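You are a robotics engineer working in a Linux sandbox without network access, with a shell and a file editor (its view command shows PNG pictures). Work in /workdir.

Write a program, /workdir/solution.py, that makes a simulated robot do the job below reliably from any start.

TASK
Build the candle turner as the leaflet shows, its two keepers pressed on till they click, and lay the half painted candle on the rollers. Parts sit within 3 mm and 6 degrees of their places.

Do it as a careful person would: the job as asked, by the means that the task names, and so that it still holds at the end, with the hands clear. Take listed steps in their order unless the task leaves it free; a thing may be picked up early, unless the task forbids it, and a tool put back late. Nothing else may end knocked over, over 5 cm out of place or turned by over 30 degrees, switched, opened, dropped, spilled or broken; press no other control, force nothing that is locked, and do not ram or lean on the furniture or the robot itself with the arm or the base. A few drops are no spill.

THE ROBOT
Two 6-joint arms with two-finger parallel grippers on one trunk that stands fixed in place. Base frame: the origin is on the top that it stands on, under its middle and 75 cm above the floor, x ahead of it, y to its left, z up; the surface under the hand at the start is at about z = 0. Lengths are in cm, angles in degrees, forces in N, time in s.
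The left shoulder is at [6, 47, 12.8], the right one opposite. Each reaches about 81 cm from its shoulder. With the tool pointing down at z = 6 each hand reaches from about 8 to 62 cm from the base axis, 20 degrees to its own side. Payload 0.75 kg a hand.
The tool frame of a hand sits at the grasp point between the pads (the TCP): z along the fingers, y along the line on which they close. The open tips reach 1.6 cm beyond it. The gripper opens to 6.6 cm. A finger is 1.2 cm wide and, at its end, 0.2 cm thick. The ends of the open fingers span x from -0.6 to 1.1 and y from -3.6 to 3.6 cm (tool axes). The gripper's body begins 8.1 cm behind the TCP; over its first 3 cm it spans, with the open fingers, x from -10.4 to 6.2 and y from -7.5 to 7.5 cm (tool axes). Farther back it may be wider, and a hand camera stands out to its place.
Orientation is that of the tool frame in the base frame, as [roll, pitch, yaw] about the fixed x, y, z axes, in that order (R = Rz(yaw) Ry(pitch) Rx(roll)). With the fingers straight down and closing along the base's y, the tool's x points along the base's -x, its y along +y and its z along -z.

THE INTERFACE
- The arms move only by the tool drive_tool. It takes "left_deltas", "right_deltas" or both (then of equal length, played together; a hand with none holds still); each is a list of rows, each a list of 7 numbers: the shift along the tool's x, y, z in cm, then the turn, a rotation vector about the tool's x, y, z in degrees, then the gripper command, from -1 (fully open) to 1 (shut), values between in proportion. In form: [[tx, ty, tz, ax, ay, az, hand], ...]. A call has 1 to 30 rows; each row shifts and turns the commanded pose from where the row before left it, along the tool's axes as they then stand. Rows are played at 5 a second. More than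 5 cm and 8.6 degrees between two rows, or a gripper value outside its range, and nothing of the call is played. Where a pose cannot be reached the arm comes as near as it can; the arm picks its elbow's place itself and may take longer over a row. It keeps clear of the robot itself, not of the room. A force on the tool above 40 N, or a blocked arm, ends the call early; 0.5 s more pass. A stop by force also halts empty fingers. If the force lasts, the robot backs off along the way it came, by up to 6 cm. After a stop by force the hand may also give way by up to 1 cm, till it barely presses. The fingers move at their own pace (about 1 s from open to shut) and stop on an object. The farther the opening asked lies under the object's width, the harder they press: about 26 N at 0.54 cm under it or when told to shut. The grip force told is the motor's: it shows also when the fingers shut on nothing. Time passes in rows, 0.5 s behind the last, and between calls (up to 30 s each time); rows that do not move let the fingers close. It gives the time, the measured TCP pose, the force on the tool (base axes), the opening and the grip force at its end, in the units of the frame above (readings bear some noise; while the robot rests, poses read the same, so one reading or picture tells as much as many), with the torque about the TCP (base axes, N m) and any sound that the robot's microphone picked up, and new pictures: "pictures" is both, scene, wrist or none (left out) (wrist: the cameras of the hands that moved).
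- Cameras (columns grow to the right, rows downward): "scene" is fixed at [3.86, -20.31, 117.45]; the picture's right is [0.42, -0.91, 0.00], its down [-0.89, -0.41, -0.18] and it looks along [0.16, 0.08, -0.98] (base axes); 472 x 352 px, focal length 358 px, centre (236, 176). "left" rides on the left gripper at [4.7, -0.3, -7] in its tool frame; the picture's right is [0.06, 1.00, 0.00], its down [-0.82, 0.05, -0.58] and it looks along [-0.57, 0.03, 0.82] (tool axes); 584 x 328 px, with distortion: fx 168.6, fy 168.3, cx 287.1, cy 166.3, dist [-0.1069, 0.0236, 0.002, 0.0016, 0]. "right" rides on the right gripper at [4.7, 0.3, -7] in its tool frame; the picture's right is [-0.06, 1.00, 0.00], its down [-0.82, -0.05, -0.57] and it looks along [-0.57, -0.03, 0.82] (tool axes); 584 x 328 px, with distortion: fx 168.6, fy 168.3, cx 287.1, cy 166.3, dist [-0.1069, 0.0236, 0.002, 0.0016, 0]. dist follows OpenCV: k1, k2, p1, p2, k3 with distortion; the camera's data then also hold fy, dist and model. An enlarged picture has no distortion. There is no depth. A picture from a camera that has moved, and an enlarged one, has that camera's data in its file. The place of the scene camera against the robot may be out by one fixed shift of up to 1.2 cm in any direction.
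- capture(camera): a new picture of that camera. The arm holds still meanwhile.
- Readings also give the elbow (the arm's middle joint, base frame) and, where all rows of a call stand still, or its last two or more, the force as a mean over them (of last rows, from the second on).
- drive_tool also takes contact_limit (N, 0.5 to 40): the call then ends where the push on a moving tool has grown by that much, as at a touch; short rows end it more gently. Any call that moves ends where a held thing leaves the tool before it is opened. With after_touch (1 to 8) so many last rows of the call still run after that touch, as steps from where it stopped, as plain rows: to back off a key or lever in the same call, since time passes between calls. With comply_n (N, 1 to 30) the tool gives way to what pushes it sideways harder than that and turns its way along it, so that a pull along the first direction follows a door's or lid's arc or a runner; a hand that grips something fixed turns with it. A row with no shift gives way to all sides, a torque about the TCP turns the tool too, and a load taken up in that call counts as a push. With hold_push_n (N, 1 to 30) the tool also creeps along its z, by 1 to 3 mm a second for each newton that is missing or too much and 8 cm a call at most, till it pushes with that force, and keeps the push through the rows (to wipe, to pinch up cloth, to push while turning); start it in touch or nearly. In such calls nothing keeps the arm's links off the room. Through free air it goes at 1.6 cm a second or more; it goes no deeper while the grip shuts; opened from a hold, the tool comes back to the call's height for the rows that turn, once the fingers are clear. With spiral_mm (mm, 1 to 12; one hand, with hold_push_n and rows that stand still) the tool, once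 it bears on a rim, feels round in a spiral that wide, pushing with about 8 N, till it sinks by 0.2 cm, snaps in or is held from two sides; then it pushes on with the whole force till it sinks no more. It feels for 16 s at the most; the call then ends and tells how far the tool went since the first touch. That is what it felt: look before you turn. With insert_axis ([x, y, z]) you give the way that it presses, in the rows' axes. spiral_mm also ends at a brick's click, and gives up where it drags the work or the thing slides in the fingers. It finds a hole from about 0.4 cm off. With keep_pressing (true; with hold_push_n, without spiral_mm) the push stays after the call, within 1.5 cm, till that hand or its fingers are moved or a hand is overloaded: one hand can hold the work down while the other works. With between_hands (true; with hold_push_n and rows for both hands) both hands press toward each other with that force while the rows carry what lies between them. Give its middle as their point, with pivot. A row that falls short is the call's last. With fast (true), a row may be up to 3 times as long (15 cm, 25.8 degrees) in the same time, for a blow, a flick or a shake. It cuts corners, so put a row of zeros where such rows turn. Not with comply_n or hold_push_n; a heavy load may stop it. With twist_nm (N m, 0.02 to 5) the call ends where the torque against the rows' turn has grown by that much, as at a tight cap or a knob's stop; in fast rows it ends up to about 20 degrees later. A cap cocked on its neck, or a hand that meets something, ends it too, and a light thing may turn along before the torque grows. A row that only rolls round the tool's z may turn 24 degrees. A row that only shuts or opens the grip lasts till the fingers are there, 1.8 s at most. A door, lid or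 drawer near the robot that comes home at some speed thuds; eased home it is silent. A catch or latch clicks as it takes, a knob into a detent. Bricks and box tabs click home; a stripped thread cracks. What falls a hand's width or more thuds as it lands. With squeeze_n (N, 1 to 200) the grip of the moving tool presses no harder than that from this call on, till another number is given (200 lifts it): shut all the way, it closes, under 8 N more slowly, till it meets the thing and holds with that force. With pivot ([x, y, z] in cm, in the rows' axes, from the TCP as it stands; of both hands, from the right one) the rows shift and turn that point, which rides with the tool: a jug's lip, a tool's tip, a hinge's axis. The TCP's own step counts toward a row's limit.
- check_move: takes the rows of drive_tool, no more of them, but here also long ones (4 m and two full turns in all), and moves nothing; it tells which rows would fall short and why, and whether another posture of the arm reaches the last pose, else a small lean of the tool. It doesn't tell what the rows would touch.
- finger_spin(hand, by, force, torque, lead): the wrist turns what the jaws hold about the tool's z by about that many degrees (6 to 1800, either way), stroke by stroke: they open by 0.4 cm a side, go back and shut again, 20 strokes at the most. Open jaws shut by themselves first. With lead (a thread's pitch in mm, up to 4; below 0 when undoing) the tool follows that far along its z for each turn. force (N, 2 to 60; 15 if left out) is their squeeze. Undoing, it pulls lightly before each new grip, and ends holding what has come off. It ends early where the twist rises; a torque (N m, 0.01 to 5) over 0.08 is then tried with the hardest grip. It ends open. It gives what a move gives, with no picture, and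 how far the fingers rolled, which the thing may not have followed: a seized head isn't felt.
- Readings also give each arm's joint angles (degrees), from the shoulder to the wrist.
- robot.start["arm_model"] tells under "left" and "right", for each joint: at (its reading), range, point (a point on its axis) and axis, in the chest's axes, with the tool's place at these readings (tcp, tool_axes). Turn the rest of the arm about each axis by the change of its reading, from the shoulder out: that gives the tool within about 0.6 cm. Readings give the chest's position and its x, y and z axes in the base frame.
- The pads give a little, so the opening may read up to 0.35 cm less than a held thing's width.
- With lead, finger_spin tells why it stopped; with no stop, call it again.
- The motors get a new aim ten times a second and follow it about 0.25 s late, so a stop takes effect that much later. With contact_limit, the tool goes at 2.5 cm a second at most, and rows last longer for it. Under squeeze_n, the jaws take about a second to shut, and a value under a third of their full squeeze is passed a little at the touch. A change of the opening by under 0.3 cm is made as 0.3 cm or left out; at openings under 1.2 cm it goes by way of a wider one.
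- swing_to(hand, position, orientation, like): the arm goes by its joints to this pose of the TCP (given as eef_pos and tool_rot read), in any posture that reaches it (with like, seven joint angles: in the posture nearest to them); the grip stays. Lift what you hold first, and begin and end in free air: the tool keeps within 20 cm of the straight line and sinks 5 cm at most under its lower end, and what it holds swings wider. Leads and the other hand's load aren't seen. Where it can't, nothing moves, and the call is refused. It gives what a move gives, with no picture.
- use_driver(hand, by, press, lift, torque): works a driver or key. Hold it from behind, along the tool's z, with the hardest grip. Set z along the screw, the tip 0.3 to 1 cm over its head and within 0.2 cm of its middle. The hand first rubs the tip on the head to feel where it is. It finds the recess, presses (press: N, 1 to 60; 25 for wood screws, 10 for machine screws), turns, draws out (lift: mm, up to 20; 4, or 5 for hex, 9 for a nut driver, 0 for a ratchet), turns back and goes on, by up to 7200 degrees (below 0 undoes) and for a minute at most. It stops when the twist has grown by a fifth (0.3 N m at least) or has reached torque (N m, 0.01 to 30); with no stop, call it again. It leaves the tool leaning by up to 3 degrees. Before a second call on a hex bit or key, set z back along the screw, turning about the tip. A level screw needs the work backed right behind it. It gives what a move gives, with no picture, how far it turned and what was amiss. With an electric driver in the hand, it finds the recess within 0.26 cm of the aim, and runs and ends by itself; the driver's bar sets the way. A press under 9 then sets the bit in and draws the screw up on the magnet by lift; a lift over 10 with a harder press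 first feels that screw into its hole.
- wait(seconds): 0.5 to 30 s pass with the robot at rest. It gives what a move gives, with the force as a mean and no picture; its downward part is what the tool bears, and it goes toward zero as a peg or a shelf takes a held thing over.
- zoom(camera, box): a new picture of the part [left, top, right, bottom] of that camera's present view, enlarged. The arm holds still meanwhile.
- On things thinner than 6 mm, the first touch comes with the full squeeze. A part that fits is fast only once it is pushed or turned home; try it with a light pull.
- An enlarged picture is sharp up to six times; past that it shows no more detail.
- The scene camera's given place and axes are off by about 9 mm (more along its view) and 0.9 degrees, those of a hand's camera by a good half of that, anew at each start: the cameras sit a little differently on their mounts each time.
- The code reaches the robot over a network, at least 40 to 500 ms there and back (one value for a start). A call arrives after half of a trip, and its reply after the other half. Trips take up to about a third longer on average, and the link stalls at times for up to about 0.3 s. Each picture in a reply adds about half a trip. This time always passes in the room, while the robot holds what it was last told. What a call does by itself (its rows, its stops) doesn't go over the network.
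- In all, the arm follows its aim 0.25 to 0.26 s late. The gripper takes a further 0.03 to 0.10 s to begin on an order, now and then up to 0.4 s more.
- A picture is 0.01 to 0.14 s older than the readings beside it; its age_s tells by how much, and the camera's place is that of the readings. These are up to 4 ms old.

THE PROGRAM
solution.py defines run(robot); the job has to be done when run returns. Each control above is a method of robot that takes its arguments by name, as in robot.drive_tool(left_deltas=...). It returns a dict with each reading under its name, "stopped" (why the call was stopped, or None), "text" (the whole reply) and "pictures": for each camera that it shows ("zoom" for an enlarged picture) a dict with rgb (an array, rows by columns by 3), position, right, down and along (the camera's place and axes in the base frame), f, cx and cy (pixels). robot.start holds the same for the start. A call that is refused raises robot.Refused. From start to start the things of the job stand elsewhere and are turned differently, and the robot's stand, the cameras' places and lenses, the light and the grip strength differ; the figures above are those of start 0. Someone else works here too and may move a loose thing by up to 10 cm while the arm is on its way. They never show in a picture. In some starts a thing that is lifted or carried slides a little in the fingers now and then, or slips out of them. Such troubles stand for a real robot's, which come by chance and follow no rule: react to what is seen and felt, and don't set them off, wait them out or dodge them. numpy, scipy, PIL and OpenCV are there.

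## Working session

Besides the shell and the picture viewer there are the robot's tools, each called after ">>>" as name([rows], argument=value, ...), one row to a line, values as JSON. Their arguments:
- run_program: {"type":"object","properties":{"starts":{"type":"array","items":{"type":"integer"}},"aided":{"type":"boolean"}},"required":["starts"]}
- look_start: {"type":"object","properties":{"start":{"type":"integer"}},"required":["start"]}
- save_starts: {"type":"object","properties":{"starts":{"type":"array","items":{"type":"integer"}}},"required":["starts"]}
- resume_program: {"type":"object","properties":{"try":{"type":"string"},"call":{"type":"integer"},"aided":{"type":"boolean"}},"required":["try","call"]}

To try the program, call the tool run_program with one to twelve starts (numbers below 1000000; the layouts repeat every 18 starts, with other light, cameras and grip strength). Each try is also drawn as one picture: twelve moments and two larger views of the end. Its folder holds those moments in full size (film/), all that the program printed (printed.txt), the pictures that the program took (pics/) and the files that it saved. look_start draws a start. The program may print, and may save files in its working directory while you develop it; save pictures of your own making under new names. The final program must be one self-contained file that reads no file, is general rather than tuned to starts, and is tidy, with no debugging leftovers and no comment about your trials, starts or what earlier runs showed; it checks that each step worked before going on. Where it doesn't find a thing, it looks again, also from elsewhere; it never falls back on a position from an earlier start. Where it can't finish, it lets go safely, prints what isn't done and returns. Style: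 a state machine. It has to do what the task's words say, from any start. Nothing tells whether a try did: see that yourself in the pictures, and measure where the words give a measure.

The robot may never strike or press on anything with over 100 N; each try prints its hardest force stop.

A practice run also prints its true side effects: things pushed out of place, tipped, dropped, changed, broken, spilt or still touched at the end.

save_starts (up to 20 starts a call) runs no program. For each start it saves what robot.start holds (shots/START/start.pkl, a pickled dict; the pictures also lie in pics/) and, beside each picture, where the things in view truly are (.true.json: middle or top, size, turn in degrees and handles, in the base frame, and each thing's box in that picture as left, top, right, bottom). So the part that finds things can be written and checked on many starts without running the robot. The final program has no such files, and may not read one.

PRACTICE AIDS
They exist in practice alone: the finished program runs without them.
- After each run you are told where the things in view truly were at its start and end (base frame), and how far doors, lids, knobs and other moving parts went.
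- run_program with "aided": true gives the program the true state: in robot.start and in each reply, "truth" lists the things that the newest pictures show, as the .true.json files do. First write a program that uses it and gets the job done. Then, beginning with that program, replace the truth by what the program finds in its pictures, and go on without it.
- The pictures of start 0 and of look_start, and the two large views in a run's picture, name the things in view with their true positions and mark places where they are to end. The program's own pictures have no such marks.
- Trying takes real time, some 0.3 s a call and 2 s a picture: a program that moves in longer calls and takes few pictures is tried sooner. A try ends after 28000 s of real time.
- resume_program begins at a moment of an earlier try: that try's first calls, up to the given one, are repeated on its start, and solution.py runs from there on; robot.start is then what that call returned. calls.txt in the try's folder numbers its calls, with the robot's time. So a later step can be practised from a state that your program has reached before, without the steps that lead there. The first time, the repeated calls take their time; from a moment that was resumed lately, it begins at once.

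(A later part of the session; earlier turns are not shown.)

```bash
cd /workdir && cat src/g_scene.py src/h_search.py src/i_plan.py
```

```text
# ----------------------------------------------------------------------------- the scene camera


def pixel_grid(view, step):
    u, v = np.meshgrid(np.arange(step / 2, view.size[0], step), np.arange(step / 2, view.size[1], step))
    return np.c_[u.ravel(), v.ravel()], u.shape


def balance(view, bodies):
    """Sets the view's colour cast from the blue mat, where enough of that shows."""
    pixels, _ = pixel_grid(view, 16)
    on_mat = trace(bodies, view.eye, view.rays(pixels))[2] == MATERIAL["mat"]
    tone = tones(view.colours(pixels[on_mat])) - TONE[MATERIAL["mat"]]
    tone = tone[(np.abs(tone[:, 1:]) < 0.16).all(1) & (np.abs(tone[:, 0]) < 0.7)]
    if len(tone) > 30:
        view.cast = np.median(tone, axis=0) * [0.6, 1, 1]
    return view.cast


def find_board(view):
    """The kit's pose in the view's frame, roughly: where a board would cover the most blue."""
    x, y = np.meshgrid(np.arange(-10, 90, 0.5), np.arange(-85, 85, 0.5), indexing="ij")
    pixels = view.project(np.stack([x, y, np.full_like(x, BOARD_TOP)], -1).reshape(-1, 3))[0]
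    tone = tones(view.colours(pixels))
    blue = (np.abs(tone - TONE[MATERIAL["mat"]]) < [0.6, 0.16, 0.16]).all(1)
    bare = (tone[:, 1] > 0.12) & (tone[:, 2] > 0.15)
    vote = ((blue - 1.0 * bare) * view.shows(pixels)).reshape(x.shape).astype(np.float32)
    best = (-np.inf, None)
    for yaw in range(-20, 21, 2):
        stamp = np.zeros((171, 171), np.float32)
        cv2.fillConvexPoly(stamp, np.int32(np.round(cv2.boxPoints(((85, 85), (152, 68), -yaw)))), 1.0)
        score = cv2.filter2D(vote, -1, stamp, borderType=cv2.BORDER_CONSTANT)
        i = np.unravel_index(score.argmax(), score.shape)
        if score[i] > best[0]:
            best = (score[i], pose((x[i], y[i], 0), turn(EZ, yaw)) @ pose((-np.mean(BOARD_X), 0, 0)))
    return best[1]


class SceneCamera:
    """The fixed camera; T is its pose in the kit's frame once that is found."""

    def __init__(self, robot):
        self.robot = robot
        self.frame = View(robot.start["pictures"]["scene"])
        self.given, self.cast = self.frame.T.copy(), np.zeros(3)

    def picture(self, zoom=1.0, at=(0, 0, 0)):
        half = self.frame.size / zoom / 2
        middle = np.clip(self.frame.project(at)[0][0], half, self.frame.size - half)
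        box = [int(round(v)) for v in (*(middle - half), *(middle + half))]
        view = View(self.robot.zoom(camera="scene", box=box)["pictures"]["zoom"], self.frame.T)
        view.cast = self.cast
        return view

    def zoom_for(self, width, at):
        """The enlargement at which the picture's height spans `width` round a point."""
        far = np.linalg.norm(self.frame.eye - at)
        return float(np.clip(self.frame.size[1] * far / self.frame.f / width, 1, 6))

    def find_kit(self, kit):
        """Finds the kit's pose in the robot's frame, or None, and the camera's own in the kit's."""
        view = self.picture()
        self.frame.T = view.T = inv(find_board(view)) @ self.given
        self.cast = balance(view, [kit])
        fit = match([view], [kit], [], [1.5, 1.5, 0.5, 0.5 * RAD, 0.5 * RAD, 2 * RAD], np.zeros(3), True)
        self.frame.T = inv(fit.move) @ view.T
        views = [self.picture(self.zoom_for(42, p), p) for p in np.array([[0, y, 1] for y in (-22, 0, 22)])]
        fit = match(views, [kit], [], [0.5, 0.5, 0.5, 0.5 * RAD, 0.5 * RAD, RAD], np.zeros(3), True, (10, 6, 4))
        self.frame.T = inv(fit.move) @ self.frame.T
        if fit.found < 0.3:
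            return None
        T = self.given @ inv(self.frame.T)
        return pose(T[:3, 3] * [1, 1, 0], turn(EZ, rotvec(T)[2] / RAD))


# ----------------------------------------------------------------------------- finding parts


def stance_pose(up, yaw=0.0):
    """A pose in which the part's axis `up` points upward."""
    R = np.eye(3) if up[2] > 0.5 else turn(EX, 180) if up[2] < -0.5 else turn(np.cross(up, EZ), 90)
    return pose(R=turn(EZ, yaw) @ R)


class Ground:
    """The height of whatever a part could lie on."""

    LOW, HIGH, CELL = np.array([-38.0, -42.0]), np.array([24.0, 52.0]), 0.25

    def __init__(self, bodies, under=None):
        x, y = (np.arange(a, b, self.CELL) + self.CELL / 2 for a, b in zip(self.LOW, self.HIGH))
        eye = np.array([0, 0, 1e4])
        rays = np.stack(np.meshgrid(x, y, 0.0, indexing="ij"), -1).reshape(-1, 3) - eye
        rays /= np.linalg.norm(rays, axis=1)[:, None]
        height = eye[2] + np.minimum(trace(bodies, eye, rays)[0], 2e4) * rays[:, 2]
        self.height = np.maximum(height.reshape(len(x), len(y)), 0 if under is None else under.height)

    def below(self, points):
        k = np.clip(((points[..., :2] - self.LOW) / self.CELL).astype(int), 0, np.array(self.height.shape) - 1)
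        return self.height[k[..., 0], k[..., 1]]

    def covers(self, points):
        return ((points[..., :2] > self.LOW) & (points[..., :2] < self.HIGH)).all(-1)

    def settle(self, kind, T):
        """The pose in which a part comes to rest when it is let down from about T."""
        T = kind.tidy(T)
        points = apply(T, kind.points[kind.normals @ T[2, :3] < -0.65])
        middle = apply(T, kind.points.mean(0))
        d = points - middle
        rise = self.below(points) - points[:, 2]
        tilt = (0, 0) if kind.spin is EZ and abs(T[2, 2]) < 0.5 else (-0.4, 0.4)
        ahead = unit(T[:3, 1] * [1, 1, 0]) if kind.spin is EY else EX
        side = np.cross(EZ, ahead)
        rest = linprog([1, 0, 0], -np.c_[np.ones(len(d)), d @ ahead, d @ side], -rise,
                       bounds=[(None, None), tilt, (0, 0) if kind.spin is EY else tilt])
        lift, a, b = rest.x
        return nudged(T, np.r_[0, 0, lift, b * ahead - a * side], middle)


class Evidence:
    """For each spot of a view: how much likelier each material is than what is expected there."""

    STEP = 3

    def __init__(self, view, bodies):
        self.view = view
        pixels, size = pixel_grid(view, self.STEP)
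        self.rays = view.rays(pixels)
        depth, _, material, _, _ = trace(bodies, view.eye, self.rays)
        tone = tones(view.colours(pixels))
        like = np.stack([view.likeness(tone, m).reshape(size) for m in range(len(MATERIALS))])
        material = material.reshape(size)
        near = np.stack([cv2.dilate(np.uint8(material == m), np.ones((3, 3))) for m in range(len(MATERIALS))])
        self.odds = np.log((like + 0.02) / ((like * near).max(0) + 0.02)).astype(np.float32).clip(-2, 2.5)
        self.depth = depth.reshape(size)

    def score(self, kind, R, places):
        """The mean odds over the faces that a part would show at each of the places."""
        points, normals, materials = kind.marks
        d = places[:, None] + points @ R.T - self.view.eye
        far = np.linalg.norm(d, axis=-1)
        facing = np.maximum(-(d * (normals @ R.T)).sum(-1) / far, 0)
        pixels = self.view.project(d.reshape(-1, 3) + self.view.eye)[0].reshape(*far.shape, 2)
        u, v = np.moveaxis(np.clip((pixels / self.STEP).astype(int), 0, np.array(self.depth.shape[::-1]) - 1), -1, 0)
        shown = facing * self.view.shows(pixels) * (far < self.depth[v, u] + 0.6)
        return (self.odds[materials, v, u] * shown).sum(1) / (0.7 * shown.sum(1) + 0.3 * facing.sum(1))

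    def guesses(self, kind, ground, stances):
        """Likely poses of a part, as (score, pose)."""
        odds = self.odds[np.unique(kind.materials)].max(0)
        odds = cv2.blur(odds, (3, 3)).ravel()
        k = np.flatnonzero((odds > 0.35) & np.isfinite(self.depth.ravel()) & (self.rays[:, 2] < -0.2))
        k = k[np.argsort(-odds[k])]
        found = []
        for up in stances:
            half = np.abs(up) @ (kind.shape.high - kind.shape.low) / 2
            seeds = self.view.eye + self.rays[k] * (self.depth.ravel()[k] + half / self.rays[k, 2])[:, None]
            seeds = seeds[ground.covers(seeds)]
            seeds = seeds[np.sort(np.unique(np.round(seeds[:, :2] / 0.5), axis=0, return_index=True)[1])][:700]
            if not len(seeds):
                continue
            even = kind.twin and abs(up[2]) > 0.5
            step = 360 if kind.spin is EZ and up[2] else 7.5 if kind.shape.size > 6 else 15
            for yaw in np.arange(0, 180 if even else 360, step):
                R = stance_pose(up, yaw)[:3, :3]
                places = seeds - R @ kind.shape.centre
                under = kind.points[kind.normals @ up < -0.85] @ R.T
                places[:, 2] = (ground.below(places[:, None] + under) - under[:, 2]).max(1)
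                score = self.score(kind, R, places)
                found += [(score[i] - 0.15 * (up[2] < 0.5), pose(places[i], R)) for i in np.argsort(-score)[:3]]
        return found


def refine(kind, T, views, bodies, ground, spread=0.6):
    """Fits a part that lies near T to the views. Gives its pose and the share of its lines found."""
    for sideways, upward, tilt in ((spread, 0.15, 2), (0.2, 0.12, 2)):
        body = Body(kind.shape, ground.settle(kind, T))
        scale = max(v.f / np.linalg.norm(v.eye - body.centre) for v in views)
        reach = [r for r in (28, 14) if r < 3 * sideways * scale] + [7, 4]
        fit = match(views, [body], bodies, [sideways, sideways, upward, tilt * RAD, tilt * RAD, 0.15 * sideways],
                    body.centre, reach=reach)
        T = kind.tidy(fit.move @ body.T)
    return T, fit.found * min(fit.count / 20, 1)


def search(kind, evidence, bodies, ground, stances, shunned=()):
    """The pose that fits best of all in the pictures, or None."""
    guesses = sorted((g for e in evidence for g in e.guesses(kind, ground, stances)), key=lambda g: -g[0])
    tried, best = [], (0.2, None)
    for score, T in guesses:
        if score < 0.25 or len(tried) == 5:
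            break
        middle = apply(T, kind.shape.centre)
        if any(np.linalg.norm(middle - p) < 2 for p in shunned) or any(
                np.linalg.norm(middle - p) < 2.5 and up @ T[2, :3] > 0.5 for p, up in tried):
            continue
        tried.append((middle, T[2, :3]))
        seen = [e for e in evidence if e.view.shows(e.view.project(middle)[0][0])]
        if seen:
            T, found = refine(kind, T, [e.view for e in seen], bodies, ground)
            score = max(e.score(kind, T[:3, :3], T[None, :3, 3])[0] for e in seen) - 0.15 * (T[2, 2] < 0.5)
            if found > 0.35 and found * score > best[0]:
                best = (found * score, T)
    return best[1]


# ----------------------------------------------------------------------------- planning a grasp


class Hold:
    """A way to hold a part: `grip` is its pose in the tool's frame."""

    def __init__(self, arm, grip, axis, width, cost):
        self.arm, self.grip, self.axis, self.width, self.cost = arm, grip, axis, width, cost
        self.opening = OPEN

    def tool_for(self, T):
        return T @ inv(self.grip)


def strain(arm, tools):
    """How awkward poses of the tool are for an arm; infinite if it can't work there."""
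    above = tools.copy()
    above[..., 2, 3] += 7
    margin = np.minimum(arm.margin(tools), arm.margin(above) + 5)
    tilt = np.arccos(np.clip(-tools[..., 2, 2], -1, 1)) / RAD
    roll = arm.links.joints(inv(arm.stand) @ tools)[..., 5]
    cost = (tilt / 30) ** 2 + (np.maximum(25 - margin, 0) / 15) ** 2 + 0.04 * roll ** 2
    return np.where((margin > 4) & (tilt < 58) & (np.abs(tools[..., 2, 1]) < 0.35), cost, np.inf)


def room_for(tool, opening, bodies, load):
    """How freely a hand can come down to a pose round its load; it can't below zero."""
    lifts = np.array([0, 1, 2.5, 5])[:, None, None] * EZ
    fingers = (apply(tool, finger_points(opening)) + lifts).reshape(-1, 3)
    return min(clearance(fingers, bodies) - 0.1, clearance(apply(tool, PALM), [*bodies, load]) - 0.6)


def holds(kind, T, arms):
    """All ways in which the arms could pinch a part that lies at T."""
    for (point, axis, width, drawback), side in itertools.product(kind.grips, SIDES):
        y = side * T[:3, :3] @ axis
        if abs(y[2]) < 0.33:
            z = unit(y * y[2] - EZ)
            tools = np.array([pose(apply(T, point), np.c_[np.cross(y, z), y, z] @ turn(EY, lean)) @ pose(-PINCH)
                              for lean in np.arange(-52.5, 53, 7.5)])
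            for arm in arms:
                for tool, cost in zip(tools, strain(arm, tools)):
                    if cost < np.inf:
                        yield Hold(arm, inv(tool) @ T, axis, width, cost + drawback)


def transfers(kind, T, targets, drawbacks, arms, bodies, release):
    """The ways to take a part from T to one of the targets, as (cost, hold, target), best first."""
    options = list(holds(kind, T, arms))
    if not options or not len(targets):
        return
    targets = np.array(targets)
    costs = np.array([h.cost + drawbacks + strain(h.arm, h.tool_for(targets)) for h in options])
    fits = {}
    for i, j in zip(*np.unravel_index(np.argsort(costs, axis=None)[:1500], costs.shape)):
        hold, target = options[i], targets[j]
        if costs[i, j] == np.inf:
            return
        if i not in fits:
            openings = (min(hold.width + extra, OPEN) for extra in (1.8, 1.2, 0.7))
            fits[i] = next((o for o in openings if room_for(hold.tool_for(T), o, bodies, Body(kind.shape, T)) > 0), 0)
            hold.opening = fits[i]
        raised = shifted(target, release * EZ)
        if fits[i] and room_for(hold.tool_for(raised), hold.width + 0.1, bodies, Body(kind.shape, raised)) > 0:
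            yield costs[i, j], hold, target


def resting_places(kind, T, bodies, arm):
    """Poses on clear parts of the board in which a part is nearer to upright, and their drawbacks."""
    turns = kind.turns(T)
    ups = [up for up, n in kind.stances if n == max(turns - 1, 0)]
    raised = [Body(Shape(*[s for s in b.shape.filled if s.corners[:, 2].max() > 1 or b.shape is not KIT]), b.T)
              for b in bodies]
    targets, drawbacks = [], []
    for x, y in itertools.product(np.arange(-13, 15, 3.0), np.arange(-34, 35, 3.0)):
        spot = np.array([x, y, BOARD_TOP])
        room = clearance(spot[None] + 0.2 * EZ, raised)
        ease = strain(arm, tool_pose(spot + 3 * EZ)[None])[0]
        if room < 3.5 or ease == np.inf:
            continue
        for up, yaw in itertools.product(ups, range(0, 360, 360 if kind.spin is EZ and turns < 2 else 30)):
            S = stance_pose(up, yaw)
            S = shifted(S, spot - apply(S, kind.shape.centre) * [1, 1, 0] - apply(S, kind.shape.corners).min(0) * EZ)
            if room > kind.shape.size + 1.5 or clearance(apply(S, kind.hull), raised) > 1.5:
                more = kind.alike(S) if up[2] < 0.5 or kind.spin is EZ else [S]
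                targets += more
                drawbacks += [ease + 4 / room + np.linalg.norm(spot - T[:3, 3]) / 40
                              + max(abs(x - 0.5) - 11, 0) / 3] * len(more)
    return targets, np.array(drawbacks)


def plan(step, T, arms, bodies):
    """How to move a part on from T: (hold, target, whether that is its seat), or None.

    The right hand does the fitting. A part that it can't take well as it lies is first set
    down at a better place.
    """
    kind, fitter = step.kind, arms["right"]

    def direct(T):
        seats = kind.alike(step.seat)
        return next(transfers(kind, T, seats, 0, [fitter], bodies, step.drop + 0.2), (np.inf, None, None))

    cost, hold, seat = direct(T) if kind.turns(T) == 0 else (np.inf, None, None)
    good = 1.0 if step.click else 4.0
    if cost > good:
        ways = transfers(kind, T, *resting_places(kind, T, bodies, fitter), arms.values(), bodies, 0.1)
        for _, relay, place in itertools.islice(ways, 25):
            if kind.turns(place) or direct(place)[0] < min(cost - 0.5, 2 * good):
                return relay, place, False
    return (hold, seat, True) if hold else None
```

```bash
cd /workdir && cat src/j_machine.py dev.py
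```

```text
# ----------------------------------------------------------------------------- the job


class Part(Body):
    """A part of the kit; T is None while its place isn't known."""

    def __init__(self, kind):
        super().__init__(kind.shape, None)
        self.kind, self.seated, self.tumbled = kind, False, False
        self.shunned = []


class Dropped(Exception):
    """The part has left the fingers."""


class Builder:
    """The state machine. Each state is a method that returns the next state."""

    TRIES = 8

    def __init__(self, robot):
        self.arms = {side: Arm(robot, side) for side in ("left", "right")}
        self.scene = SceneCamera(robot)
        self.steps = leaflet()
        self.parts = [Part(step.kind) for step in self.steps]
        self.kit = Body(KIT, np.eye(4))
        self.stand = None
        self.board = Ground([self.kit])
        self.arm = self.step = self.part = self.hold = self.target = None
        self.ready, self.holding = set(), False

    def run(self):
        state = self.set_up
        while state:
            try:
                state = state()
            except Dropped:
                state = self.recover

    # ---- what is where

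    def others(self):
        """Everything that is known, but for the part in work."""
        return [self.kit, self.stand] + [p for p in self.parts if p.T is not None and p is not self.part]

    def everything(self):
        lying = self.part is not None and self.part.T is not None and not self.holding
        return self.others() + [self.part] * lying

    def ground(self):
        return Ground([p for p in self.others() if isinstance(p, Part) and p.seated] + [self.stand], self.board)

    @property
    def load(self):
        return Body(self.part.shape, self.arm.tool @ self.hold.grip)

    def look(self, at, zoom=1.3):
        """A picture from the working hand, its pose corrected against the kit."""
        arm = self.arm
        view = arm.picture(zoom, at)
        carried = [arm.fingers] + ([self.load] if self.holding else [])
        arm.cast = balance(view, self.everything() + carried)
        view.sure = arm.calibrate(view, [self.kit], self.everything(), carried)
        view.fingers = arm.fingers
        return view

    def overview(self):
        """Enlarged pictures of the whole workplace from the scene camera."""
        spots = [np.array([x, y, 1.0]) for x in (-18, 6) for y in (-26, 1, 28)]
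        return [self.scene.picture(self.scene.zoom_for(40, p), p) for p in spots]

    def seek(self, part, views):
        """Searches the views for a part; true if it is found."""
        known = [b for b in self.everything() if b is not part]
        evidence = [Evidence(v, known) for v in views]
        T = search(part.kind, evidence, known, self.ground(), part.kind.hypotheses(part.tumbled), part.shunned)
        if T is not None:
            part.T = T
        return T is not None

    # ---- moves

    def travel(self, goal):
        """Takes the working hand up, across and down to a pose, no higher than it has to."""
        arm, start = self.arm, self.arm.tool
        points = np.r_[PALM[::2], finger_points(max(arm.jaw, arm.opening))[::2]]
        if self.holding:
            points = np.r_[points, apply(self.hold.grip, self.part.kind.hull)]
        bodies = self.everything()
        for level in min(start[2, 3], goal[2, 3]) + np.arange(0, 20, 1.5):
            a, b = (shifted(T, max(level - T[2, 3], 0) * EZ) for T in (start, goal))
            poses = [a] + [arm.true(q) for q in arm.route(a, b, 2.5)]
            if clearance(np.concatenate([apply(T, points) for T in poses]), bodies) > 1.6:
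                break
        arm.move(*([a, b] if a[2, 3] > start[2, 3] + 0.01 else [b]))
        self.check_hold()
        if b[2, 3] > goal[2, 3] + 0.01:
            self.move(goal, pace=1.8)

    def move(self, goal, pace=1.0, **options):
        reply = self.arm.move(goal, pace=pace, **options)
        self.check_hold()
        return reply

    def rise(self, height, pace=1.3):
        self.move(shifted(self.arm.tool, height * EZ), pace)

    def check_hold(self):
        if self.holding and self.arm.opening < self.hold.width - 0.6:
            raise Dropped

    def park(self):
        if self.arm:
            self.travel(self.arm.stand @ self.arm.park)
            self.arm = None

    def use(self, arm):
        """Makes an arm the working one; on its first use it learns where it truly is."""
        if arm is not self.arm:
            self.park()
            self.arm = arm
        if arm.side in self.ready:
            return
        spots = {"right": [((-6, -10, 16), 0, 10), ((-3, 2, 14), 40, 10), ((-2, -6, 13), -10, -5)],
                 "left": [((-6, 20, 17), -30, 10), ((-3, 16, 16), -60, 20), ((-8, 18, 14), -20, 15)]}[arm.side]
        good = 0
        for i, spot in enumerate(spots * 2):
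            self.travel(tool_pose(*spot))
            if i == 0:
                arm.calibrate(arm.picture(1.6, arm.tool[:3, 3]), [arm.fingers], [], fingers_only=True)
            good += self.look(apply(arm.tool, [2, 0, 8])).sure
            if good == 3:
                break
        self.ready.add(arm.side)

    def let_go(self, spread=1.2):
        self.part.T = self.load.T
        self.holding = False
        self.arm.grip(self.hold.width + spread)
        self.rise(3.0, pace=0.9)

    def feel_load(self, view):
        """Finds from a picture how the part sits in the fingers."""
        tool = view.T @ inv(self.arm.mount)
        axes = np.kron(np.eye(2), tool[:3, :3])
        bodies = self.others() + [Body(view.fingers.shape, tool)]
        best = None
        for slide, twist, reach in ((0.15, 2.5, (12, 6, 4)), (0.6, 10, (36, 18, 9, 4))):
            body = Body(self.part.shape, tool @ self.hold.grip)
            doubt = axes @ np.diag([slide, 0.05, slide, 1 * RAD, twist * RAD, 1 * RAD]) ** 2 @ axes.T
            fit = match([view], [body], bodies, doubt, apply(tool, PINCH), reach=reach)
            if best is None or fit.found > best.found + 0.08:
                best = fit
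        if best.found > 0.3:
            self.hold.grip = inv(tool) @ best.move @ tool @ self.hold.grip
        return best.found

    def miss(self, T):
        """How far a pose of the part is from its seat: sideways, upward, and in degrees."""
        kind, seat = self.part.kind, self.step.seat
        d = apply(T, kind.shape.centre) - apply(seat, kind.shape.centre)
        if kind.spin is None:
            off = min(angle(T, S) for S in kind.alike(seat))
        else:
            along = (T[:3, :3] @ kind.spin) @ kind.spin
            off = np.arccos(min(abs(along) if kind.twin else along, 1)) / RAD
        return np.linalg.norm(d[:2]), d[2], off

    # ---- states

    def set_up(self):
        """Clears the view, finds the kit and takes stock of the parts."""
        for arm in self.arms.values():
            arm.sync()
            arm.move(arm.park)
        kit = self.scene.find_kit(self.kit)
        if kit is None:
            print("The kit's board could not be found.")
            return None
        self.stand = Body(STAND, inv(kit))
        for arm in self.arms.values():
            arm.stand = inv(kit)
        views = self.overview()
        evidence = [Evidence(v, self.others()) for v in views]
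        for part in self.parts:
            taken = [p.centre for p in self.parts if p.T is not None and p.kind is part.kind]
            part.T = search(part.kind, evidence, self.others(), self.board, part.kind.hypotheses(False), taken)
        return self.choose

    def choose(self):
        """Takes up the first step that is still open."""
        self.part = None
        self.step = next((s for s in self.steps if s.part is None), None)
        if self.step is None:
            return self.finish
        loose = [p for p in self.parts if p.kind is self.step.kind and not p.seated]
        self.part = min(loose, key=lambda p: 30 if p.T is None else np.linalg.norm(p.centre - self.step.seat[:3, 3] * [1, 3, 1]))
        return self.find if self.part.T is None else self.prepare

    def find(self):
        """Looks for the part: from the scene camera, then with each hand from several places."""
        self.part.T = None
        self.park()
        if self.seek(self.part, self.overview()):
            return self.prepare
        for side, spots in (("right", [(-2, -24), (-4, 0), (-22, -12)]), ("left", [(-4, 26), (-20, 24)])):
            self.use(self.arms[side])
            self.arm.jaw = OPEN
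            for x, y in spots:
                self.travel(tool_pose((x, y, 20), 0, 5))
                if self.seek(self.part, [self.look(apply(self.arm.tool, [2, 0, 8]), 1.0)]):
                    return self.prepare
        return self.retry(self.find)

    def retry(self, state):
        self.step.tries += 1
        return state if self.step.tries < self.TRIES else self.finish

    def prepare(self):
        """Decides how to take the part and where to."""
        way = plan(self.step, self.part.T, self.arms, self.others())
        if way is None:
            self.part.shunned.append(self.part.centre)
            return self.retry(self.find)
        self.hold, self.target, self.final = way
        return self.approach

    def approach(self):
        """Brings the open hand over the part and makes sure of its place."""
        part, hold = self.part, self.hold
        self.use(hold.arm)
        self.arm.jaw = OPEN
        self.travel(shifted(hold.tool_for(part.T), 7 * EZ))
        views, ground, planned = [], self.ground(), part.T
        for height in (2.5, 0):
            views.append(self.look(part.centre))
            bodies = self.others() + [views[-1].fingers]
            T, found = refine(part.kind, part.T, views[-1:], bodies, ground, 0.6 if height else 0.25)
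            if found < 0.35:
                if height == 0:
                    self.rise(6)
                self.arm.grip(OPEN)
                if not self.seek(part, [self.look(part.centre, 1.0)]):
                    return self.retry(self.find)
                return self.retry(self.prepare)
            part.T = T
            if np.linalg.norm(gap(T, planned)[:3]) > 1.5 or angle(T, planned) > 15:
                return self.retry(self.prepare)
            self.arm.jaw = hold.opening
            self.move(shifted(hold.tool_for(part.T), height * EZ), pace=1.2 if height else 0.8)
        return self.grasp

    def grasp(self):
        """Shuts the fingers on the part and lifts it."""
        arm, hold = self.arm, self.hold
        if arm.tool[2, 3] < hold.tool_for(self.part.T)[2, 3] + 0.45:
            arm.grip(0, rows=3)
            if -0.45 < arm.opening - hold.width < 0.3:
                off = gap(inv(arm.tool) @ self.part.T, hold.grip, apply(inv(hold.grip), PINCH))
                hold.grip = nudged(hold.grip, off * [1, 0, 1, 0, 1, 0], PINCH)
                self.holding = True
                self.rise(2.5)
                return self.bring if self.final else self.set_down
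            arm.grip(hold.opening)
        self.rise(4)
        return self.retry(self.approach)

    def lower(self, heights):
        """Comes down over the target in stages, with a look at part and target at each."""
        self.travel(self.hold.tool_for(shifted(self.target, (heights[0] + 1.3) * EZ)))
        for height in heights:
            self.move(self.hold.tool_for(shifted(self.target, height * EZ)), pace=0.6)
            self.feel_load(self.look(self.load.centre, 1.0 if self.part.shape.size > 6 else 1.3))

    def set_down(self):
        """Puts the part down at a place from which it can be taken better."""
        self.lower([1.5])
        self.move(self.hold.tool_for(shifted(self.target, 0.5 * EZ)), pace=0.5)
        self.move(self.hold.tool_for(shifted(self.target, -0.1 * EZ)), pace=0.3, free=False)
        self.let_go(min(self.hold.opening - self.hold.width, 1.8))
        self.part.T = self.board.settle(self.part.kind, self.part.T)
        return self.prepare

    def bring(self):
        """Brings the part over its seat."""
        self.lower([self.step.entry + 1.2, self.step.entry + 0.45])
        return self.insert if self.step.push else self.lay

    def lay(self):
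        """Lets a round part down into its bed."""
        for height in ((self.step.entry + self.step.drop) / 2, self.step.drop):
            self.move(self.hold.tool_for(shifted(self.target, height * EZ)), pace=0.35, free=False)
        self.feel_load(self.look(self.load.centre, 1.0))
        sideways, high, off = self.miss(self.load.T)
        if high > self.step.drop + 0.45 and self.retry(self.bring) == self.bring:
            self.rise(2)
            return self.bring
        self.let_go(0.7)
        return self.check

    def push(self, force, rows=3, **options):
        down = (-self.arm.tool[2, :3]).tolist()
        reply = self.arm.drive([self.arm.aim] * rows, hold_push_n=force, insert_axis=down, **options)
        self.check_hold()
        return reply

    def insert(self):
        """Lowers the part onto its seat, feels for the way in and pushes it home."""
        step = self.step
        self.move(self.hold.tool_for(shifted(self.target, (step.entry - 0.35) * EZ)), pace=0.3, free=False)
        self.push(step.push, spiral_mm=4)
        self.feel_load(self.look(self.load.centre, 1.0 if self.part.shape.size > 6 else 1.3))
        sideways, high, off = self.miss(self.load.T)
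        if high > 0.5 * step.entry and self.retry(self.bring) == self.bring:
            self.rise(2)
            return self.bring
        self.let_go()
        return self.check

    def check(self):
        """Looks whether the part sits in its place."""
        part = self.part
        self.arm.jaw = OPEN
        self.rise(3)
        view = self.look(part.centre)
        body = Body(part.shape, min(part.kind.alike(self.step.seat), key=lambda S: angle(S, part.T)))
        fit = match([view], [body], self.others() + [view.fingers], [0.3, 0.3, 0.3, 2 * RAD, 2 * RAD, 2 * RAD],
                    body.centre, reach=(10, 6, 4))
        part.T = fit.move @ body.T
        sideways, high, off = self.miss(part.T)
        if fit.found > 0.3 and sideways < 0.3 and abs(high) < 0.3 and off < 4:
            part.seated, self.step.part = True, part
            return self.choose
        return self.finish

    def recover(self):
        """After a drop: clears the hand and has the part looked for."""
        self.holding = False
        self.part.T, self.part.tumbled = None, True
        self.arm.grip(OPEN)
        self.rise(5)
        return self.retry(self.find)

    def finish(self):
        self.park()
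        for step in self.steps:
            if step.part is None:
                print("Not done:", step.name)


def run(robot):
    Builder(robot).run()


# ---- dev only
import pickle as _pk, time as _time, traceback as _tb, sys as _sys
np.set_printoptions(suppress=True,linewidth=200,precision=2)
_T=[None];_out=[];SNAP=True
def say(*a):
    t=_T[0];_out.append('%3d %4.0f '%(len(t.log)-1,t.t)+' '.join(str(x) for x in a))
class Tap:
    def __init__(s,robot):
        s._r=robot;s.start=robot.start;s.Refused=robot.Refused;s.log=[('start',{},s._strip(robot.start))];s.extra=[];s.t=0
    def _strip(s,r):
        r=dict(r);r['pictures']={k:{a:b for a,b in p.items() if a!='rgb'} for k,p in r.get('pictures',{}).items()};return r
    def __getattr__(s,name):
        f=getattr(s._r,name)
        def call(**k):
            try: r=f(**k)
            except s.Refused as e:
                s.log.append((name,k,str(e)));say('REFUSED',name,e);raise
            s.log.append((name,k,s._strip(r)));s.t=r.get('time_s',s.t)
            if name!='zoom' and brief(r): say('   !',brief(r))
            return r
        return call
    def save(s): _pk.dump((s.log,s.extra),open('log.pkl','wb'));open('trace.txt','w').write('\n'.join(_out)+'\n')
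def brief(reply):
    keep=[l for l in reply['text'].split('\n') if not l.startswith(('left_','right_','chest','time_s','left joints','right joints'))]
    return ' | '.join(keep)
def fmt(d): return '%s %s'%(d[:3].round(2),(d[3:]/RAD).round(1))
def draw(view,targets,others=(),scale=2,img=None,col=(0,255,0)):
    if img is None: img=cv2.resize(view.rgb[:,:,::-1],None,fx=scale,fy=scale,interpolation=cv2.INTER_CUBIC).copy()
    o=Outline(view,targets,others,spacing=4,limit=3000)
    for uv,pl in zip(o.uv,o.plain):
        p=((uv+.5)*scale-.5)*16
        cv2.circle(img,(int(p[0]),int(p[1])),12,(0,255,255) if pl else col,-1,cv2.LINE_AA,4)
    return img
def snap(v,targets,others=(),tag=''):
    if SNAP: cv2.imwrite('ov%03d_%s.jpg'%(len(_T[0].log)-1,tag),draw(v,targets,others,scale=1.5),[1,80])
def _wrap(owner,name):
    def deco(g):
        f=owner[name] if isinstance(owner,dict) else getattr(owner,name)
        def w(*a,**k): return g(f,*a,**k)
        w.__name__=name
        if isinstance(owner,dict): owner[name]=w
        else: setattr(owner,name,w)
    return deco
_last={};_ev=[]
def pdesc(T): return 'None' if T is None else '%s r%s'%(T[:3,3].round(2),(rotvec(T)/RAD).round(0))
for _n in [n for n in 'set_up choose find prepare approach grasp set_down bring lay insert check recover finish press review inspect'.split() if hasattr(Builder,n)]:
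    def _g(f,s,_n=_n):
        say('==',_n,s.step.name if s.step else '', 'tries %d'%s.step.tries if s.step and s.step.tries else '');return f(s)
    _wrap(Builder,_n)(_g)
@_wrap(globals(),'match')
def _(f,*a,**k):
    r=f(*a,**k);_last['fit']=r;return r
@_wrap(globals(),'plan')
def _(f,step,T,*a):
    r=f(step,T,*a)
    if r: 
        G=r[0].tool_for(T);say('  plan',r[0].arm.side,pdesc(T),'tilt %.0f w%.1f open %.1f'%(np.arccos(-G[2,2])/RAD,r[0].width,r[0].opening),'seat' if r[2] else pdesc(r[1]))
    return r
@_wrap(globals(),'search')
def _(f,kind,*a,**k):
    _last['insearch']=1;r=f(kind,*a,**k);_last['insearch']=0;say('  search ->',pdesc(r));return r
@_wrap(globals(),'refine')
def _(f,kind,T,views,bodies,*a,**k):
    r=f(kind,T,views,bodies,*a,**k)
    if not _last.get('insearch'): say('  refine %.2f'%r[1],fmt(gap(r[0],T,kind.shape.centre)),pdesc(r[0]));snap(views[-1],[Body(kind.shape,r[0])],bodies,'refine')
    return r
@_wrap(Arm,'calibrate')
def _(f,s,v,*a,**k):
    T=v.T;r=f(s,v,*a,**k);say('  cal %.2f %d'%(_last['fit'].found,_last['fit'].count),fmt(gap(v.T,T)),'' if r else 'FAILED');return r
@_wrap(Arm,'move')
def _(f,s,*g,**k):
    r=f(s,*g,**k);say('  move',s.side[0],s.tool[:3,3].round(1),fmt(gap(s.tool,g[-1],PINCH)),'w%.2f'%s.opening,s.force.round(0));return r
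@_wrap(Arm,'grip')
def _(f,s,*g,**k):
    r=f(s,*g,**k);say('  grip w%.2f'%s.opening,r[s.side+'_finger_force']);return r
@_wrap(Builder,'feel_load')
def _(f,s,v):
    g=s.hold.grip;r=f(s,v);tool=v.T@inv(s.arm.mount)
    say('  load %.2f'%r,fmt(gap(s.hold.grip,g,apply(inv(g),PINCH))),'vs target',fmt(gap(s.load.T,s.target)))
    snap(v,[Body(s.part.shape,tool@s.hold.grip)]+s.others(),[Body(v.fingers.shape,tool)],'load');return r
@_wrap(Builder,'miss')
def _(f,s,T):
    r=f(s,T);say('  miss %.2f %.2f %.1f'%r,'fit %.2f'%_last['fit'].found);return r
@_wrap(Builder,'retry')
def _(f,s,st):
    _ev.append('%s:%s'%(s.step.name,st.__name__));return f(s,st)
@_wrap(Builder,'look')
def _(f,s,*a,**k):
    v=f(s,*a,**k);_last['view']=v;return v
def run(robot):
    t=_T[0]=Tap(robot)
    try: Builder(t).run()
    except Exception: say(_tb.format_exc());print(_tb.format_exc()[-600:])
    finally: t.save();print('retries',_ev)
```

```bash
cd /workdir && cat exp6.py replay.py tmp/sdbg.py tmp/plantest.py mont.py; ls runs; ls runs/012_start0 runs/012_start0/pics
```

```text
def run(robot):
    t=_T[0]=Tap(robot);b=Builder(t)
    def keep(v): t.extra.append((len(t.log)-1,v.T,v.cast,getattr(v,'fingers',None) and (v.fingers.T,b.arm.opening),getattr(v,'sure',True)))
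    try:
        for arm in b.arms.values():
            arm.sync();arm.move(arm.park)
        kit=b.scene.find_kit(b.kit);print(kit is not None and kit[:3,3])
        b.stand=Body(STAND,inv(kit))
        for arm in b.arms.values(): arm.stand=inv(kit)
        for v in b.overview(): keep(v)
        for side,spots in(('right',[((-1,-25,14),0,5),((-18,-10,16),20,0),((-4,12,15),80,25),((8,-22,13),-30,5)]),('left',[((-4,26,14),0,10),((2,22,14),-70,20)])):
            b.use(b.arms[side])
            for s in spots:
                b.travel(tool_pose(*s));keep(b.look(apply(b.arm.tool,[2,0,8]),1.1))
    finally: t.save()
"""python3 replay.py RUN_DIR [upto]: replays a run's replies to the present code, in tmp/replay."""
import sys,os,glob,pickle,shutil,numpy as np
from PIL import Image
class End(BaseException): pass
class Fake:
    class Refused(Exception): pass
    def __init__(s,d,upto=10**9):
        s.d=os.path.abspath(d);s.log=pickle.load(open(d+'/log.pkl','rb'))[0];s.i=0;s.upto=upto;s.files=dict(zip([i for i,l in enumerate(s.log) if l[0]=='zoom'],sorted(glob.glob(s.d+'/pics/*_zoom.png'),key=lambda f:int(os.path.basename(f).split('_')[0]))));s.start=s.fill(0)
    def fill(s,i):
        r=dict(s.log[i][2]);r['pictures']={k:dict(p,rgb=np.array(Image.open(s.files[i] if i else '%s/pics/000_%s.png'%(s.d,k)).convert('RGB'))) for k,p in r['pictures'].items()};return r
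    def __getattr__(s,name):
        def call(**k):
            s.i+=1
            if s.i>=min(len(s.log),s.upto) or s.log[s.i][0]!=name: raise End('call %d: %s'%(s.i,name))
            if isinstance(s.log[s.i][2],str): raise s.Refused(s.log[s.i][2])
            return s.fill(s.i)
        return call
def code(own=None):
    g={};exec(compile(open(own).read() if own else ''.join(open(f).read() for f in sorted(glob.glob('/workdir/src/*.py'))+['/workdir/dev.py']),'sol','exec'),g);return g
if __name__=='__main__':
    r=Fake(sys.argv[1],int(sys.argv[2]) if len(sys.argv)>2 else 10**9);g=code()
    shutil.rmtree('/workdir/tmp/replay',ignore_errors=True);os.makedirs('/workdir/tmp/replay');os.chdir('/workdir/tmp/replay')
    try: g['run'](r)
    except End as e: print('ended',e)
import sys,os;sys.path.insert(0,'/workdir')
import replay,numpy as np,cv2
r=replay.Fake(sys.argv[1],15);g=replay.code();globals().update({k:v for k,v in g.items() if not k.startswith('__')})
g['SNAP']=False
t=g['_T'][0]=Tap(r);b=Builder(t)
EV=[]
oi=Evidence.__init__
def ni(s,*a): oi(s,*a);EV.append(s)
Evidence.__init__=ni
orf=g['refine']
def rf(kind,T,views,*a,**k):
    o=orf(kind,T,views,*a,**k)
    print('   try',pdesc(T),'s0 %.2f'%max(e.score(kind,T[:3,:3],T[None,:3,3])[0] for e in EV),'->',pdesc(o[0]),'found %.2f'%o[1],'s %.2f'%max(e.score(kind,o[0][:3,:3],o[0][None,:3,3])[0] for e in EV));return o
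g['refine']=rf
os_=g['search']
def se(kind,*a):
    print([k for k,v in g.items() if v is kind][0]);return os_(kind,*a)
g['search']=se
b.set_up()
rows=[]
for e in EV:
    im=e.view.rgb[:,:,::-1]
    def m(names): return cv2.resize(np.uint8(np.clip(e.odds[[MATERIAL[n] for n in names]].max(0)*60+100,0,255)),im.shape[1::-1],interpolation=0)
    rows.append(np.hstack([im,np.dstack([m(['grey']),m(['wax','mint']),m(['wood'])]),np.dstack([m(['rubber']),m(['felt']),m(['walnut'])])]))
cv2.imwrite('/workdir/tmp/m.png',np.vstack(rows));print(b.scene.cast)
import sys,json,pickle,time,glob
src=''.join(open(f).read() for f in sorted(glob.glob('src/[a-i]_*.py')));exec(src)
np.set_printoptions(suppress=True,linewidth=200,precision=1)
class R: pass
KN={'end post':POST,'plain roller':PLAIN_ROLLER,'drive roller':DRIVE_ROLLER,'hand rest':REST,'half painted candle':CANDLE,'lacquer pot':POT,'axle keeper':KEEPER}
def true_pose(t,B):
    k=KN[t['name']];c=np.array(t['centre'])-B
    if k is POT and t['tilt']>45: R=turn(EZ,t['yaw'])@turn(EX,90)
    elif k in(KEEPER,REST): R=turn(EZ,t['yaw']+90)
    else: R=np.eye(3)
    return k,pose(c-R@k.shape.centre,R)
def load(n):
    r=R();r.start=pickle.load(open(f'shots/{n}/start.pkl','rb'))
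    th={}
    for f in glob.glob(f'shots/{n}/pics/*.true.json'):
        for t in json.load(open(f))['things']: th[(t['name'],tuple(t['centre']))]=t
    th=list(th.values())
    B=np.array([t for t in th if t['name']=='turner base'][0]['centre'])*[1,1,0]
    return r,B,[true_pose(t,B) for t in th if t['name'] in KN]
def desc(a,T):
    return 'tilt%3.0f yaw%4.0f m%2.0f'%(np.degrees(np.arccos(-T[2,2]))*np.sign(-T[2,0]+1e-6),np.degrees(np.arctan2(-T[0,1],T[1,1])),a.margin(T))
if __name__=='__main__':
  G=Ground([Body(KIT,np.eye(4))])
  for n in map(int,sys.argv[1:]):
    r,B,parts=load(n);arms={s:Arm(r,s) for s in('left','right')}
    for a in arms.values(): a.stand=pose(-B)
    parts=[[k,G.settle(k,T),0] for k,T in parts];print('start',n,B,len(parts))
    for st in leaflet():
        c=[p for p in parts if p[0] is st.kind and not p[2]]
        if not c: print('  missing',st.name);continue
        p=min(c,key=lambda p:np.linalg.norm(p[1][:3,3]-st.seat[:3,3]*[1,3,1]))
        W=[Body(KIT,np.eye(4)),Body(STAND,pose(-B))]+[Body(q[0].shape,q[1]) for q in parts if q is not p]
        for i in range(3):
            t=time.time();o=plan(st,p[1],arms,W)
            if o is None: print('  NO PLAN',st.name,p[1][:3,3]);break
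            h,S,fin=o
            print('  %-13s %-5s'%(st.name,h.arm.side),p[1][:3,3],desc(h.arm,h.tool_for(p[1])),'open %.1f'%h.opening,'->','seat' if fin else S[:3,3],desc(h.arm,h.tool_for(S)),'%.1fs'%(time.time()-t))
            p[1]=S
            if fin: break
        p[1]=st.seat;p[2]=1
import sys,cv2,numpy as np
def mont(files,out,cols=2,scale=1.0,labels=None):
    ims=[cv2.imread(f) if isinstance(f,str) else f for f in files]
    ims=[cv2.resize(i,None,fx=scale,fy=scale,interpolation=cv2.INTER_CUBIC if scale>1 else cv2.INTER_AREA) for i in ims]
    h=max(i.shape[0] for i in ims);w=max(i.shape[1] for i in ims)
    rows=(len(ims)+cols-1)//cols
    M=np.zeros((rows*h,cols*w,3),np.uint8)
    for k,i in enumerate(ims):
        r,c=divmod(k,cols);M[r*h:r*h+i.shape[0],c*w:c*w+i.shape[1]]=i
        if labels: cv2.putText(M,str(labels[k]),(c*w+4,r*h+14),0,0.5,(0,255,255),1)
    cv2.imwrite(out,M)
if __name__=='__main__':
    mont(sys.argv[4:],sys.argv[1],int(sys.argv[2]),float(sys.argv[3]),[f.split('/')[-1][:-4] for f in sys.argv[4:]])
002_start0
003_start10
003_start15
004_start0
005_start0
006_start0
007_start1
007_start14
007_start4
008_start0
009_start0
010_start0
011_start0
012_start0
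012_start1
012_start2
012_start3
012_start4
012_start5
012_start6
012_start7
012_start8
013_start10
013_start11
013_start12
013_start13
013_start14
013_start15
013_start16
013_start17
013_start9
runs/012_start0:
calls.txt
film
film.png
log.pkl
pics
printed.txt
solution.py
trace.txt

runs/012_start0/pics:
000_left.json
000_left.png
000_right.json
000_right.png
000_scene.json
000_scene.png
006_zoom.json
006_zoom.png
007_zoom.json
007_zoom.png
008_zoom.json
008_zoom.png
009_zoom.json
009_zoom.png
010_zoom.json
010_zoom.png
011_zoom.json
011_zoom.png
012_zoom.json
012_zoom.png
013_zoom.json
013_zoom.png
014_zoom.json
014_zoom.png
015_zoom.json
015_zoom.png
018_zoom.json
018_zoom.png
019_zoom.json
019_zoom.png
021_zoom.json
021_zoom.png
024_zoom.json
024_zoom.png
026_zoom.json
026_zoom.png
029_zoom.json
029_zoom.png
031_zoom.json
031_zoom.png
034_zoom.json
034_zoom.png
038_zoom.json
038_zoom.png
039_zoom.json
039_zoom.png
041_zoom.json
041_zoom.png
044_zoom.json
044_zoom.png
046_zoom.json
046_zoom.png
049_zoom.json
049_zoom.png
```

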